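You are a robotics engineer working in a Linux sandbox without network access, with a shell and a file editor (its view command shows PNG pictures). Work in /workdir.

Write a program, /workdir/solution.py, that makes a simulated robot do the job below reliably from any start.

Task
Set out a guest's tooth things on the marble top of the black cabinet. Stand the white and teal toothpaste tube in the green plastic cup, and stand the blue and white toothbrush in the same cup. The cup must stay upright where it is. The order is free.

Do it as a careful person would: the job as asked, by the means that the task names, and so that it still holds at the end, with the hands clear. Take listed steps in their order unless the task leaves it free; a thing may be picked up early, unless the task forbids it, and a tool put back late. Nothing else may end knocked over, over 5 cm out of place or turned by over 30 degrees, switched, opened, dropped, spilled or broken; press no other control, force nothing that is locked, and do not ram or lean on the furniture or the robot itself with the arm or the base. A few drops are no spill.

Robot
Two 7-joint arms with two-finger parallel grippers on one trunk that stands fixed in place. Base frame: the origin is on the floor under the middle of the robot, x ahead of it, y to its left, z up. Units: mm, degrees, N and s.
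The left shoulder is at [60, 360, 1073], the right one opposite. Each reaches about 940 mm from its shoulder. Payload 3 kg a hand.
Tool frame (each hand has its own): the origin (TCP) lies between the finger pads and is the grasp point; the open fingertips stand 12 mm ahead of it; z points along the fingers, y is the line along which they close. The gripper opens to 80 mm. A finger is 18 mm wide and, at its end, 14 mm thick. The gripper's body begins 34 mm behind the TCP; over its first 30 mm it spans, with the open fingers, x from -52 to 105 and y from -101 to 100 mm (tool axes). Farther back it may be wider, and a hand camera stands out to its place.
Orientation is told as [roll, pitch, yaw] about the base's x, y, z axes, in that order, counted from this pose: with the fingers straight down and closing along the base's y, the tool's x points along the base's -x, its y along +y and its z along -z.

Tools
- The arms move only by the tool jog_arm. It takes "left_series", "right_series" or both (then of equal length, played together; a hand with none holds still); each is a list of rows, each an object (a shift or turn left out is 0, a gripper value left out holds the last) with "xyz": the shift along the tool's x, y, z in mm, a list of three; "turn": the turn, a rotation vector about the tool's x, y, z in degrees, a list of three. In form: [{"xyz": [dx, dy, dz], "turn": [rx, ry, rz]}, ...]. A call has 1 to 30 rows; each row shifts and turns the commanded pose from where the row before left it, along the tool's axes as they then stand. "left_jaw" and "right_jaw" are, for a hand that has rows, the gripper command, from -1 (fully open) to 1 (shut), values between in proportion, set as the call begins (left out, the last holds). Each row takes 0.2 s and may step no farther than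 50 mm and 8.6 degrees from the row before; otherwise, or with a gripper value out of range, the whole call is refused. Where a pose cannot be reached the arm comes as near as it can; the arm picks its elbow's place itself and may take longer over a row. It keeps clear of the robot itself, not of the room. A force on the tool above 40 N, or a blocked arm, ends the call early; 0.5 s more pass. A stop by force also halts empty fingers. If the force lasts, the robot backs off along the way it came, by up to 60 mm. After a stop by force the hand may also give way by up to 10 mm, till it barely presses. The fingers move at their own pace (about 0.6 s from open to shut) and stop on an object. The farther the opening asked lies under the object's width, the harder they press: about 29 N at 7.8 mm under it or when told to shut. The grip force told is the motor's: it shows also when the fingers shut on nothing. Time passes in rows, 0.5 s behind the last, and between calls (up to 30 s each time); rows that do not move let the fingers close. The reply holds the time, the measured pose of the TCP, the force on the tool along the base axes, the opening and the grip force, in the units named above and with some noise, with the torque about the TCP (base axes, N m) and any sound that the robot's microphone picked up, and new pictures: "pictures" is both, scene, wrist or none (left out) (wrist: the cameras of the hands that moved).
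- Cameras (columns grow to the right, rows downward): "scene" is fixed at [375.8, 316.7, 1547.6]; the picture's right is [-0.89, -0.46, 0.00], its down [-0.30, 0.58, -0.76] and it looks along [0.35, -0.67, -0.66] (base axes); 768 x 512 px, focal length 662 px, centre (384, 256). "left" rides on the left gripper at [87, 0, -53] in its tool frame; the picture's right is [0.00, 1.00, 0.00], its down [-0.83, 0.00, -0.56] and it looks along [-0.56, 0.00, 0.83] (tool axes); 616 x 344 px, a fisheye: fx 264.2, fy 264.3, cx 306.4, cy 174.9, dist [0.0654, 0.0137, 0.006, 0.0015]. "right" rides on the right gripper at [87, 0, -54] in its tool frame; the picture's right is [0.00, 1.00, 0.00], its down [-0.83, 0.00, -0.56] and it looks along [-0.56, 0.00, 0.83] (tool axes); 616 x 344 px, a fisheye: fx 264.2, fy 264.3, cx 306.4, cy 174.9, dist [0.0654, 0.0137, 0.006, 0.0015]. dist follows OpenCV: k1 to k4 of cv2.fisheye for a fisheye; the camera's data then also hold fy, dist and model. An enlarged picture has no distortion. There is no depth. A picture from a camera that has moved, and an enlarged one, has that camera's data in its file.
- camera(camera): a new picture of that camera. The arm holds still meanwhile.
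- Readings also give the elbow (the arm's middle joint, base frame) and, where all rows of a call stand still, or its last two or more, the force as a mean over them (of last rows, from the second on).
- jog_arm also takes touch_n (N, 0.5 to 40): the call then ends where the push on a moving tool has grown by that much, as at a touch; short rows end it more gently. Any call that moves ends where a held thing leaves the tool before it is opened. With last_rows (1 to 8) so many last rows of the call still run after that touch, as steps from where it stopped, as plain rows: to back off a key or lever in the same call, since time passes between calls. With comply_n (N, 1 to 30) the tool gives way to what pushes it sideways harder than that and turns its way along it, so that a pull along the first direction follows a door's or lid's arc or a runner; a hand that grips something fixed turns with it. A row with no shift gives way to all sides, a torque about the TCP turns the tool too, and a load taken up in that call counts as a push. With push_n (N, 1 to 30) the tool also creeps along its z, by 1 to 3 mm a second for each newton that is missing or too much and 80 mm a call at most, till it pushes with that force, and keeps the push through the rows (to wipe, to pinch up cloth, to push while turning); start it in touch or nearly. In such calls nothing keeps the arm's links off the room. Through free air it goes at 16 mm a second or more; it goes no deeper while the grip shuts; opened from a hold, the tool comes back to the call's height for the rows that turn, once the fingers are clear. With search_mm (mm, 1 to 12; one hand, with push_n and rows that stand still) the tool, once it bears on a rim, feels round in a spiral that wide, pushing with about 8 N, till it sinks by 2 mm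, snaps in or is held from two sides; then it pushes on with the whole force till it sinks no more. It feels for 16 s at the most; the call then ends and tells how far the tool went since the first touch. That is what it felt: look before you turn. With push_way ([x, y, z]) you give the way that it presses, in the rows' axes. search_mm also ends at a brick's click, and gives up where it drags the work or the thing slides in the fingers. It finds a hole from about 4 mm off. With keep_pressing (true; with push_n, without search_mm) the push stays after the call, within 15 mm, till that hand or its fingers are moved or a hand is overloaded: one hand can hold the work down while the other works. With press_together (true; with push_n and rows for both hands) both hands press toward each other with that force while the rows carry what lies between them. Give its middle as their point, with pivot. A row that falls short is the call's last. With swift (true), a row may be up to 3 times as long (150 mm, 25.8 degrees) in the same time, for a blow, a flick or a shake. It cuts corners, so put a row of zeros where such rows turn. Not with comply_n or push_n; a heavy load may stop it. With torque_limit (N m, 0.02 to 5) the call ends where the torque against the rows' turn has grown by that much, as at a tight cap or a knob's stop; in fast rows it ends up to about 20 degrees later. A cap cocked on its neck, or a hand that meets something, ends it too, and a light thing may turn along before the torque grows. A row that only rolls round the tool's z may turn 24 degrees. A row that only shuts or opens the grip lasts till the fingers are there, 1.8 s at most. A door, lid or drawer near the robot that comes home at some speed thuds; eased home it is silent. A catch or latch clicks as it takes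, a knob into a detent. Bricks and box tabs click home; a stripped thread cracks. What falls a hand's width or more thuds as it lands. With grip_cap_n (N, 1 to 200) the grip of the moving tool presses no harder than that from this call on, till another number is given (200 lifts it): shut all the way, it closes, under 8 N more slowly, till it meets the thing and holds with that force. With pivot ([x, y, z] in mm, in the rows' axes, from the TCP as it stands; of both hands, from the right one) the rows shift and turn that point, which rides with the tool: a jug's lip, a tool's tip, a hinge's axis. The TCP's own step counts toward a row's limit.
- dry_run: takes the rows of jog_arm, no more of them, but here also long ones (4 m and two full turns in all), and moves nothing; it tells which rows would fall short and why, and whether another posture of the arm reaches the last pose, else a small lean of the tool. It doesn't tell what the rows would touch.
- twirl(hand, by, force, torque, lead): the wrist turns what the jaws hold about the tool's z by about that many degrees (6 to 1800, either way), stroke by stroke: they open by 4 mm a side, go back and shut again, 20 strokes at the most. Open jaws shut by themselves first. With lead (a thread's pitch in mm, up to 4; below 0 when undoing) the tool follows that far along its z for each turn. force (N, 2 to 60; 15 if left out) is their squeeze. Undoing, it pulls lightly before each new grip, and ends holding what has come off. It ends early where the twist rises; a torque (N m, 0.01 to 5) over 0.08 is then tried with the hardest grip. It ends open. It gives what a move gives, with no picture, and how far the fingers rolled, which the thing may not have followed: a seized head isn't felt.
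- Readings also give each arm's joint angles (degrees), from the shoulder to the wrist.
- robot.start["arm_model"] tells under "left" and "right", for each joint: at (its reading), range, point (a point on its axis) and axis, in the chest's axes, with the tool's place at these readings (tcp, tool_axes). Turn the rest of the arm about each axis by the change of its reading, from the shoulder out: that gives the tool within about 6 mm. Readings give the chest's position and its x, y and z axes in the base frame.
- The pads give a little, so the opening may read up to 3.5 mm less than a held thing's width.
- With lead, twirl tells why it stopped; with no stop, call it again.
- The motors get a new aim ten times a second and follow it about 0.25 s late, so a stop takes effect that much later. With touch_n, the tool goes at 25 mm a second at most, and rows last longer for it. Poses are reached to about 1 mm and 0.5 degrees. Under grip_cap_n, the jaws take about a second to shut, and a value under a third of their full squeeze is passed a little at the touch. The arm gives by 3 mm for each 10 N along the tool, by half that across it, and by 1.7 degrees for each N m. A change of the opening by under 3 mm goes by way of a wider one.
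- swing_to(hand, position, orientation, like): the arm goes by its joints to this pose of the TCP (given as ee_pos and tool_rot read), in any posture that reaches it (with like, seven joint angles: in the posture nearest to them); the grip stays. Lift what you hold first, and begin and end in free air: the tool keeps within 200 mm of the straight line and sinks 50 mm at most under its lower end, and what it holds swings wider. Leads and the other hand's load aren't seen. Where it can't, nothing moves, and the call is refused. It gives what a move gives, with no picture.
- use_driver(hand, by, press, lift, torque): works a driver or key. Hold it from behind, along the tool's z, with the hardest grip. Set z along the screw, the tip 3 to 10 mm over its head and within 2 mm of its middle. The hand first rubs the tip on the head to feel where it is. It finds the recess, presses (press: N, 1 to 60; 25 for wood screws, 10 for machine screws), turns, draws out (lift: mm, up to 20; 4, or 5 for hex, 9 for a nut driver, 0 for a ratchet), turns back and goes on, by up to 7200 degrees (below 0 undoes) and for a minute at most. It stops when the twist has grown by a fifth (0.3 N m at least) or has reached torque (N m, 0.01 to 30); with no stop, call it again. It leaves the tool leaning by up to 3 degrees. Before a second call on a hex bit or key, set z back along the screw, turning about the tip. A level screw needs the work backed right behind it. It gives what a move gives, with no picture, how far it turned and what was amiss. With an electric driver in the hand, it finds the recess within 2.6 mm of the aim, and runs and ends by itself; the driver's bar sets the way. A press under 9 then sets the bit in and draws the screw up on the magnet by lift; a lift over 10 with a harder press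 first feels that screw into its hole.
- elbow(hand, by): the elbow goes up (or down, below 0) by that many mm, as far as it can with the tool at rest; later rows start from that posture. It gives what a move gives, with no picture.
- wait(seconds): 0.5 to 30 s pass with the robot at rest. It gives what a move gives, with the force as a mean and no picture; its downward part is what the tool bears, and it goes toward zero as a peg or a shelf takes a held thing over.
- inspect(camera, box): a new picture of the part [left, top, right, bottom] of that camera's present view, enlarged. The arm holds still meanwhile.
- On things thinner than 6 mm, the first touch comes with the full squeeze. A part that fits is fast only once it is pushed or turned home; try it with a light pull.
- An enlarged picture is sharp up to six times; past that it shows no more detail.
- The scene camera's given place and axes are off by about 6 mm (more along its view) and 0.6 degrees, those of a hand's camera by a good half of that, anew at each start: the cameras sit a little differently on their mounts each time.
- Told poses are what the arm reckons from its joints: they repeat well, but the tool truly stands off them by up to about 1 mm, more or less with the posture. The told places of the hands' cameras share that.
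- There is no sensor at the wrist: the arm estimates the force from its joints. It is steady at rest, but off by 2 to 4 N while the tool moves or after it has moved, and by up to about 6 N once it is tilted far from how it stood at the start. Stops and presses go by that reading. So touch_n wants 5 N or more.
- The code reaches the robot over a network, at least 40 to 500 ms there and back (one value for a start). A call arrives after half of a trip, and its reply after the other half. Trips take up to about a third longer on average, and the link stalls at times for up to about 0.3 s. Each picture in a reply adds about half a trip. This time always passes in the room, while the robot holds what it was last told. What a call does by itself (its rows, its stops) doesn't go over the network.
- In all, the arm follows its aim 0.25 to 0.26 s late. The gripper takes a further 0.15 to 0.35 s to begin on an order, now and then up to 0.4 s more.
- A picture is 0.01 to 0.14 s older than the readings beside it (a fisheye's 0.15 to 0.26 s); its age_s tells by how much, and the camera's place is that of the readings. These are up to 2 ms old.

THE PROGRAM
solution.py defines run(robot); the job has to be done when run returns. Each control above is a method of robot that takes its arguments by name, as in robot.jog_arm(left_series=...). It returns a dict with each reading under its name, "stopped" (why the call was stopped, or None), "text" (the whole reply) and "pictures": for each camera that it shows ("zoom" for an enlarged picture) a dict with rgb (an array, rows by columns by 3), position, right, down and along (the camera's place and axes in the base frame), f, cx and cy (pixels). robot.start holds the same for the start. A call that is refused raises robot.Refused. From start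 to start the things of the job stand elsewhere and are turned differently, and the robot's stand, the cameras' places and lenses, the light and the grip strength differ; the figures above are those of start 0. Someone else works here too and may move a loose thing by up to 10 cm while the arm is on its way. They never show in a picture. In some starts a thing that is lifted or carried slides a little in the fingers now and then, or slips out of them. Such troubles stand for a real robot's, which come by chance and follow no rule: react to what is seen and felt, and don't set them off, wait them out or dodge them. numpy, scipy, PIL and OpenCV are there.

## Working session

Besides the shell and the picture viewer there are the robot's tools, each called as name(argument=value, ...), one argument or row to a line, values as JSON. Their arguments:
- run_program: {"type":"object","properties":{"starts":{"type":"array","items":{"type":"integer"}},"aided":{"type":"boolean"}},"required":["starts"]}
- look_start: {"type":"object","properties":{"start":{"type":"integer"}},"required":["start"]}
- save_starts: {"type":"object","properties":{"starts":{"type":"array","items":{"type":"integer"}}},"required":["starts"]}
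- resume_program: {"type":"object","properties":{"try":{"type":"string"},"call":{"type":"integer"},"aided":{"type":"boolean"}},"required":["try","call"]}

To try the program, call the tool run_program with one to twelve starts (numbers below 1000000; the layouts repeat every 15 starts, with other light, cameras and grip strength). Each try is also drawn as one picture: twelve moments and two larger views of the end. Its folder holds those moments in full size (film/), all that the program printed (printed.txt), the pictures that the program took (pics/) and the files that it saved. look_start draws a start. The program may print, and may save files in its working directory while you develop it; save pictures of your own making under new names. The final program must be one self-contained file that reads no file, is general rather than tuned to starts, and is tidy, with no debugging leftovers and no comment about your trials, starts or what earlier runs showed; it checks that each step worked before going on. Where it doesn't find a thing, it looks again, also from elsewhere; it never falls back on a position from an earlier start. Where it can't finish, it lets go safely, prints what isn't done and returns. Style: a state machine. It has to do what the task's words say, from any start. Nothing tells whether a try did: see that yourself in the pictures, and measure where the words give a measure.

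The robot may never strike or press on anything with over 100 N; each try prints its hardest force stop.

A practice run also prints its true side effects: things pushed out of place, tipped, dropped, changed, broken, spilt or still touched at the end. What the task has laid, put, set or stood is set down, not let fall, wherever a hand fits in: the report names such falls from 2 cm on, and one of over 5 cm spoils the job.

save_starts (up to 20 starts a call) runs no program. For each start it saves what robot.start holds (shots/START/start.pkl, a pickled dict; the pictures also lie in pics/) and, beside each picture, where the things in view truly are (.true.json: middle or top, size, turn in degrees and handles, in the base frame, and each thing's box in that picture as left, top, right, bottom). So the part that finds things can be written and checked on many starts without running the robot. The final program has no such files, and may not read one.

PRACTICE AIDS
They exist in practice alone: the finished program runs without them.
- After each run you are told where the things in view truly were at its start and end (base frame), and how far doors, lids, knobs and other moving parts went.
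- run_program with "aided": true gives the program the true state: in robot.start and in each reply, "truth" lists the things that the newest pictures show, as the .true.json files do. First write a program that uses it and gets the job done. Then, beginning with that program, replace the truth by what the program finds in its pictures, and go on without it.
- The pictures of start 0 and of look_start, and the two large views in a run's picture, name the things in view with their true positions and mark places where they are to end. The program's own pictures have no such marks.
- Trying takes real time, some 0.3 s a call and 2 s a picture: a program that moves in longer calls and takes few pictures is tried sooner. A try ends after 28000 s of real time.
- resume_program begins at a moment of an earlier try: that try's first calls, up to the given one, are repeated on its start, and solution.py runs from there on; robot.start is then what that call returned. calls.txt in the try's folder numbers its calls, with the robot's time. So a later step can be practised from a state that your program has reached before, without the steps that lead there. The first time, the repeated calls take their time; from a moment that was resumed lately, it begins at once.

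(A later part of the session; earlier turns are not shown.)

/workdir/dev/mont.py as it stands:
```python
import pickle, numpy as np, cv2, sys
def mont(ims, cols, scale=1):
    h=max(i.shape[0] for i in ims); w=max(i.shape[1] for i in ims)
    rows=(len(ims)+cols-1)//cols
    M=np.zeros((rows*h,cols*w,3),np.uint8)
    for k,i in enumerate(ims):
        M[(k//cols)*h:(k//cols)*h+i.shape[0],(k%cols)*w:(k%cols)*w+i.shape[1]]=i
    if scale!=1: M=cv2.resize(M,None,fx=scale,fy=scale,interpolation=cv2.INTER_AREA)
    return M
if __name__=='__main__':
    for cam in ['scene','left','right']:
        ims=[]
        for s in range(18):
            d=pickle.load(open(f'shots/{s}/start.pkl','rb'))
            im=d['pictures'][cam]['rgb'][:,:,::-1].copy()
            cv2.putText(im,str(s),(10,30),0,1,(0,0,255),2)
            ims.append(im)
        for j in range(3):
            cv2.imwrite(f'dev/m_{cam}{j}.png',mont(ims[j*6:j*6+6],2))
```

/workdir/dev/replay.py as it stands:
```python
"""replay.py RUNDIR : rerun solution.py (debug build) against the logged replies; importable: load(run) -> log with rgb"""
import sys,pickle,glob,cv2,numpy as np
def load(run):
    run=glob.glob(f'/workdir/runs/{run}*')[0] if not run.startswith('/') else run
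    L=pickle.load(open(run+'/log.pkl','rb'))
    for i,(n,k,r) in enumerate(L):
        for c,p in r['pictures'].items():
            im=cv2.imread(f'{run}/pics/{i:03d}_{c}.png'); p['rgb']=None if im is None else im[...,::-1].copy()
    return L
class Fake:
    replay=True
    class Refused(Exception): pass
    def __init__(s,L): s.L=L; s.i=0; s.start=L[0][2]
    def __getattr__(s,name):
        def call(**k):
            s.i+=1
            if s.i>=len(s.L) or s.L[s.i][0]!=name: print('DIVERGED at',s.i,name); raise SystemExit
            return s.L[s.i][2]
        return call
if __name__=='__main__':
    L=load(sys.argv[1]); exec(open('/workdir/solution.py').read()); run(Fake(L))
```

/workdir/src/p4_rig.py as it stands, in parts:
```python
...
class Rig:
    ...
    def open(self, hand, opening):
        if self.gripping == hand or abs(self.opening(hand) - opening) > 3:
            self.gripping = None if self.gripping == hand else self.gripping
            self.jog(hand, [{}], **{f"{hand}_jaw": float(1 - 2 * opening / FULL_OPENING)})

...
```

```bash
cd /workdir; python3 - <<'E'
s=open('dev/replay.py').read()
s=s.replace('''    for i,(n,k,r) in enumerate(L):
        for c,p in r['pictures'].items():
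            im=cv2.imread(f'{run}/pics/{i:03d}_{c}.png'); p['rgb']=None if im is None else im[...,::-1].copy()
''','''    F=sorted((f for f in glob.glob(run+'/pics/*.png') if '/000_' not in f),key=lambda f:int(f.split('/')[-1].split('_')[0]))
    assert len(F)==sum(len(r['pictures']) for n,k,r in L[1:]),(len(F),sum(len(r['pictures']) for n,k,r in L[1:]))
    F=iter(F)
    for i,(n,k,r) in enumerate(L):
        for c,p in r['pictures'].items():
            p['file']=next(F) if i else f'{run}/pics/000_{c}.png'
            if only is None or i in only: p['rgb']=cv2.imread(p['file'])[...,::-1].copy()
''').replace("def load(run):","def load(run,only=None):")
open('dev/replay.py','w').write(s)
open('dev/c.py','w').write('''"""c.py RUN COLS SIZE callidx... -> dev/v.png"""
import sys,cv2
sys.path.insert(0,'/workdir/dev')
from mont import mont
from replay import load
idx=[int(a) for a in sys.argv[4:]]; L=load(sys.argv[1],idx); size=int(sys.argv[3]); ims=[]
for i in idx:
    for c,p in L[i][2]['pictures'].items():
        im=p['rgb'][...,::-1]; s=size/max(im.shape[:2]); im=cv2.resize(im,None,fx=s,fy=s,interpolation=cv2.INTER_AREA)
        cv2.putText(im,f"{i} {L[i][1].get('camera',c)}",(4,14),0,.5,(0,0,255),1); ims.append(im)
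cv2.imwrite('/workdir/dev/v.png',mont(ims,int(sys.argv[2])))
''')
E
cat runs/009_start7/printed.txt | cut -c1-200 | grep -v "identify 1v.*cup \["; for s in 1 2 3 4 5 6; do echo == $s; grep -E "^[A-Z_]+:|^Done|^Not|Trace|places_|thud|sound" runs/009_start$s/printed.txt | cut -c1-200; done; python3 dev/c.py 008_start0 4 400 27 28 31 32 35 36 40 41 54 55 142 143
```

```text
SURVEY  #0 t=0.0 cpu=0
    edge 473.0 wall 745.0 {'left': array([ 83.1,  -2.9, -56.3]), 'right': array([ 89.5,   2.9, -61.6])}
SEARCH  #5 t=5.2 cpu=1
    #8 identify 1v [0.92@90 0.74@75 0.93@88 0.29@-8 0.61@41 0.41@41] toothpaste tube [628.2 -81.9 942.5] yaw -119 slope 90.0 | err [2.2 3.1 0.5] tyaw -119.0 ttilt 0
    #9 identify 1v [0.84/0.83@0 0.80/0.13@0 0.89/0.84@-7 0.85/0.14@8 0.87/0.84@-7 0.85/0.13@6] toothbrush [530.3 141.8 865. ] yaw -57 slope 0.0 | err [ 2.3 -0.2 -3. ] tyaw -57.0 ttilt 0
CHECK  #9 t=5.2 cpu=2
    KF cup [777.8 -32.4 910. ] yaw 140 slope 90.0 | err [0.8 1.6 0. ] tyaw -164.0 ttilt 0 in cup: []
LOCATE  #13 t=13.3 cpu=2
    #17 identify 2v [0.55@90 0.22@-8 0.21@-8 0.41@71 0.27@-8 0.22@-8] toothpaste tube [627.  -84.5 942.5] yaw -120 slope 90.0 | err [1.  0.5 0.5] tyaw -119.0 ttilt 0
PLAN  #17 t=18.3 cpu=3
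    right places_in_cup cost 2.0 width 10.5 level 140 grip [ 17. -10.  60.] place [ -0. -20.  -0.] watch [ -1. 305. 320.]
APPROACH  #20 t=25.1 cpu=6
    #21 right [579.4, -172.1, 1119.7] o 40.1 F [-0.8, 0.4, -1.1]  
    #24 fit q 0.42 [0.54, 0.19] n [48, 24] moved 3.1 toothpaste tube [629.4 -86.5 942.5] yaw -119 slope 90.0 | err [ 3.4 -1.5  0.5] tyaw -119.0 ttilt 0
GRIP  #25 t=30.1 cpu=6
    #28 fit q 0.37 [0.44, 0.3] n [48, 48] moved 2.2 toothpaste tube [627.9 -84.8 942.5] yaw -122 slope 90.0 | err [1.9 0.2 0.5] tyaw -119.0 ttilt 0
    #29 right [628.7, -86.6, 1001.1] o 11.9 F [-0.3, 0.5, -1.2]  
CARRY  #29 t=35.3 cpu=6
    #30 right [647.2, -78.3, 1118.8] o 0.0 F [1.3, 0.0, -1.2] stopped in row 10 (right hand): the held thing left the tool; the commanded pose is now th 
CARRY: the fingers are empty
RECOVER  #30 t=37.8 cpu=6
    #31 right [646.4, -78.7, 1119.1] o 16.0 F [0.1, 0.2, -0.1]  
    true ([777.0, -34.0, 910.0], -164.0, 0) ([523.0, -123.0, 871.0], -63.0, 97) ([528.0, 142.0, 868.0], -57.0, 0)
CHECK  #32 t=41.1 cpu=6
    #39 fit q 0.00 [0.0, 0.0] n [24, 24] moved 0.0 toothpaste tube [779.  -32.4 946.5] yaw 140 slope 90.0 | err [256.   90.6  75.5] tyaw -63.0 ttilt 97
    #39 fit q 0.00 [0.0, 0.0] n [24, 24] moved 0.0 toothpaste tube [779.  -32.4 946.5] yaw -130 slope 90.0 | err [256.   90.6  75.5] tyaw -63.0 ttilt 97
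    KF cup [779.  -32.4 910. ] yaw 140 slope 90.0 | err [2.  1.6 0. ] tyaw -164.0 ttilt 0 in cup: []
SEARCH  #39 t=46.8 cpu=7
    #41 identify 1v [0.56@-8 0.45@9 0.44@24 0.19@-8 0.20@-8 0.19@21] toothpaste tube [ 526.7 -123.3  873. ] yaw -63 slope -8.0 | err [ 3.7 -0.3  2. ] tyaw -63.0 ttilt 97
CHECK  #41 t=46.8 cpu=8
    KF cup [779.  -32.6 910. ] yaw 140 slope 90.0 | err [2.  1.4 0. ] tyaw -164.0 ttilt 0 in cup: []
LOCATE  #45 t=52.5 cpu=8
    #49 identify 2v [0.77@-8 0.77@-8 0.71@-8 0.32@1 0.23@19 0.42@25] toothpaste tube [ 523.7 -121.9  873. ] yaw -63 slope -8.0 | err [0.7 1.1 2. ] tyaw -63.0 ttilt 97
PLAN  #49 t=58.2 cpu=9
    left places_in_cup cost 6.0 width 53.3 level 142 grip [   8.  -16. -153.] place [-80.   0. -90.] watch [ -78. -294.  322.]
APPROACH  #52 t=63.7 cpu=12
    #55 fit q 0.75 [0.66, 0.85] n [40, 36] moved 0.5 toothpaste tube [ 524.1 -122.   873. ] yaw -63 slope -8.0 | err [1.1 1.  2. ] tyaw -63.0 ttilt 97
GRIP  #56 t=71.3 cpu=12
    #58 left [470.7, -150.1, 874.1] o 79.9 F [0.1, 1.2, 0.0] stopped in row 11 (left hand): the force on the tool changed by as much as was asked; the  
    #61 fit q 0.60 [0.35, 0.77] n [24, 36] moved 1.0 toothpaste tube [ 524.9 -122.7  873. ] yaw -63 slope -8.0 | err [1.9 0.3 2. ] tyaw -63.0 ttilt 97
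    #62 left [470.6, -150.5, 875.1] o 53.4 F [-0.6, 0.8, -1.1]  
CARRY  #62 t=80.7 cpu=12
    #63 left [482.3, -145.1, 1001.3] o 0.0 F [-0.7, 1.7, 0.2] stopped in row 8 (left hand): the held thing left the tool; the commanded pose is now the  
CARRY: the fingers are empty
RECOVER  #63 t=82.8 cpu=12
    #64 left [481.7, -144.7, 1000.0] o 16.0 F [-0.9, 0.4, -0.4]  
    true ([777.0, -34.0, 910.0], -164.0, 0) ([519.0, -125.0, 871.0], -63.0, 97) ([528.0, 142.0, 868.0], -57.0, 0)
CHECK  #66 t=87.3 cpu=12
    #73 fit q 0.00 [0.0, 0.0] n [24, 24] moved 0.0 toothpaste tube [778.1 -33.2 946.5] yaw 140 slope 90.0 | err [259.1  91.8  75.5] tyaw -63.0 ttilt 97
    #73 fit q 0.00 [0.0, 0.0] n [24, 24] moved 0.0 toothpaste tube [778.1 -27.  945. ] yaw -130 slope 79.0 | err [259.1  98.   74. ] tyaw -63.0 ttilt 97
    KF cup [778.1 -33.2 910. ] yaw 140 slope 90.0 | err [1.1 0.8 0. ] tyaw -164.0 ttilt 0 in cup: []
SEARCH  #73 t=95.4 cpu=13
    #75 identify 1v [0.65@-8 0.48@9 0.46@26 0.21@-8 0.23@-8 0.39@38] toothpaste tube [ 520.9 -126.2  873. ] yaw -63 slope -8.0 | err [ 1.9 -1.2  2. ] tyaw -63.0 ttilt 97
CHECK  #75 t=95.4 cpu=13
    KF cup [778.1 -33.1 910. ] yaw 140 slope 90.0 | err [1.1 0.9 0. ] tyaw -164.0 ttilt 0 in cup: []
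LOCATE  #79 t=100.5 cpu=14
    #83 identify 2v [0.72@-8 0.72@-8 0.67@-8 0.54@-12 0.23@19 0.45@25] toothpaste tube [ 519.4 -122.7  873. ] yaw -62 slope -8.0 | err [0.4 2.3 2. ] tyaw -63.0 ttilt 97
PLAN  #83 t=106.5 cpu=15
    left places_in_cup cost 6.0 width 53.3 level 142 grip [   8.  -16. -152.] place [-80.  -0. -90.] watch [ -81. -296.  321.]
APPROACH  #86 t=112.3 cpu=17
    #89 fit q 0.82 [0.76, 0.9] n [40, 36] moved 2.0 toothpaste tube [ 520.4 -124.4  873. ] yaw -63 slope -8.0 | err [1.4 0.6 2. ] tyaw -63.0 ttilt 97
GRIP  #90 t=119.3 cpu=18
    #92 left [466.5, -151.6, 874.4] o 79.9 F [-0.8, 0.0, -0.6] stopped in row 11 (left hand): the force on the tool changed by as much as was asked; the  
    #95 fit q 0.66 [0.48, 0.78] n [24, 36] moved 0.4 toothpaste tube [ 520.5 -124.7  873. ] yaw -64 slope -8.0 | err [1.5 0.3 2. ] tyaw -63.0 ttilt 97
    #96 left [466.5, -151.5, 875.2] o 53.4 F [-0.8, -0.1, -1.0]  
CARRY  #96 t=128.6 cpu=18
    #97 left [592.5, -100.1, 1062.3] o 3.7 F [-0.3, 0.8, 0.7] stopped in row 18 (left hand): the held thing left the tool; the commanded pose is now the 
CARRY: the left hand did not arrive (stopped in row 18 (left hand): the held thing left the tool; the commanded pose is now the measured one)
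RECOVER  #97 t=132.8 cpu=18
RECOVER: the fingers are empty
END  #98 t=133.7 cpu=18
    #100 left [592.3, -101.0, 971.5] o 16.0 F [0.4, 1.2, 0.1]  
Not done: the cup does not show the toothpaste tube or the toothbrush.
                                                                                                                                                                                                        
== 1
    right places_in_cup cost 1.7 width 10.5 level 140 grip [-0. -0. 46.] place [ 0.  0. -0.] watch [ -1. 304. 318.]
    left places_in_cup cost 6.3 width 8.0 level 129 grip [-10.  -2.  99.] place [-80.  -0. -90.] watch [-305.    0.  320.]
Done: the toothpaste tube and the toothbrush stand in the cup.
== 2
    right places_in_cup cost 3.2 width 8.4 level 147 grip [ 24.  18. 127.] place [  0. -30.   0.] watch [-89. 321. 265.]
CARRY: the fingers are empty
    right places_in_cup cost 3.2 width 8.4 level 147 grip [ 24.  19. 128.] place [  0. -30.   0.] watch [-86. 321. 264.]
    left places_in_cup cost 4.3 width 8.0 level 129 grip [-10.   2.  78.] place [-77. -21. -75.] watch [-292.  -78.  321.]
CARRY: the fingers are empty
    left places_in_cup cost 4.2 width 8.0 level 129 grip [-10.   2.  79.] place [-77. -21. -75.] watch [-295.  -78.  319.]
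APPROACH: the toothbrush is no longer where it was
    left places_in_cup cost 4.0 width 8.0 level 140 grip [-0.  0. 78.] place [-87. -23. -75.] watch [-295.  -79.  319.]
CARRY: the fingers are empty
    left places_in_cup cost 15.6 width 8.0 level 139 grip [10. -3. 75.] place [-97. -26. -75.] watch [-296.  -78.  319.]
CARRY: the fingers are empty
    left places_in_cup cost 16.8 width 8.0 level 139 grip [10. -2. 76.] place [-97. -26. -75.] watch [-296.  -79.  322.]
CARRY: the fingers are empty
    left places_in_cup cost 7.3 width 8.0 level 129 grip [  5.   9. -32.] place [-77. -21. -75.] watch [-294.  -79.  321.]
Done: the toothpaste tube and the toothbrush stand in the cup.
== 3
    right places_in_cup cost 2.2 width 10.5 level 140 grip [ -0.   0. -14.] place [ 0.  0. -0.] watch [ -1. 304. 321.]
    left places_in_cup cost 4.9 width 8.0 level 140 grip [   0.   -0. -108.] place [-90.  -0. -90.] watch [-334.    0.  265.]
Done: the toothpaste tube and the toothbrush stand in the cup.
== 4
    right places_in_cup cost 3.4 width 8.4 level 147 grip [  7. -29.  13.] place [  8. -29.  15.] watch [-76. 295. 321.]
    left places_in_cup cost 4.7 width 8.0 level 140 grip [   0.   -0. -101.] place [-87. -23. -75.] watch [-322.  -86.  264.]
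APPROACH: the toothbrush is no longer where it was
    left places_in_cup cost 4.7 width 8.0 level 140 grip [   0.   -0. -101.] place [-87. -23. -75.] watch [-296.  -78.  320.]
CARRY: the fingers are empty
    left places_in_cup cost 4.8 width 8.0 level 140 grip [  0.  -0. -98.] place [-87. -23. -75.] watch [-250.  -68.  380.]
Done: the toothpaste tube and the toothbrush stand in the cup.
== 5
    right places_in_cup cost 2.3 width 10.5 level 140 grip [18. -8. 66.] place [ -0. -20.   0.] watch [ -3. 331. 265.]
    #35 right [708.1, -318.9, 1119.2] o 0.0 F [-1.0, 1.5, 2.0] stopped in row 13 (right hand): the held thing left the tool; the commanded pose is now th ['heard: thud']
CARRY: the fingers are empty
    right places_in_cup cost 6.8 width 51.7 level 128 grip [ 1. -8.  5.] place [ 90.   0. -90.] watch [-366.  100.  368.]
    left places_in_cup cost 7.0 width 8.0 level 128 grip [ -0.  -0. -45.] place [-90.   0.  90.] watch [-237.  -64.  285.]
APPROACH: the toothbrush is no longer where it was
    left places_in_cup cost 7.0 width 8.0 level 128 grip [ -0.  -0. -43.] place [-90.  -0.  90.] watch [-295.  -79.  321.]
CARRY: the fingers are empty
    left places_in_cup cost 5.5 width 8.0 level 141 grip [   4.   -9. -155.] place [-80.  -0. -90.] watch [-369.  -98.  368.]
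Done: the toothpaste tube and the toothbrush stand in the cup.
== 6
    right places_in_cup cost 5.2 width 53.3 level 140 grip [  3.  -8. 199.] place [90. -0. 90.] watch [-269.  271.  364.]
APPROACH: the toothpaste tube is no longer where it was
    left places_in_cup cost 1.5 width 10.5 level 140 grip [ -9.  -3. -70.] place [  0. -10.   0.] watch [  -2. -418.  298.]
    left places_in_cup cost 4.7 width 8.0 level 140 grip [-0.  0. 46.] place [-90.  -0. -90.] watch [-305.    0.  320.]
Done: the toothpaste tube and the toothbrush stand in the cup.Traceback (most recent call last):
  File "/workdir/dev/c.py", line 6, in <module>
    idx=[int(a) for a in sys.argv[4:]]; L=load(sys.argv[1],idx); size=int(sys.argv[3]); ims=[]
                                          ~~~~^^^^^^^^^^^^^^^^^
  File "/workdir/dev/replay.py", line 5, in load
    L=pickle.load(open(run+'/log.pkl','rb'))
                  ~~~~^^^^^^^^^^^^^^^^^^^^^
FileNotFoundError: [Errno 2] No such file or directory: '/workdir/runs/008_start0/log.pkl'
```

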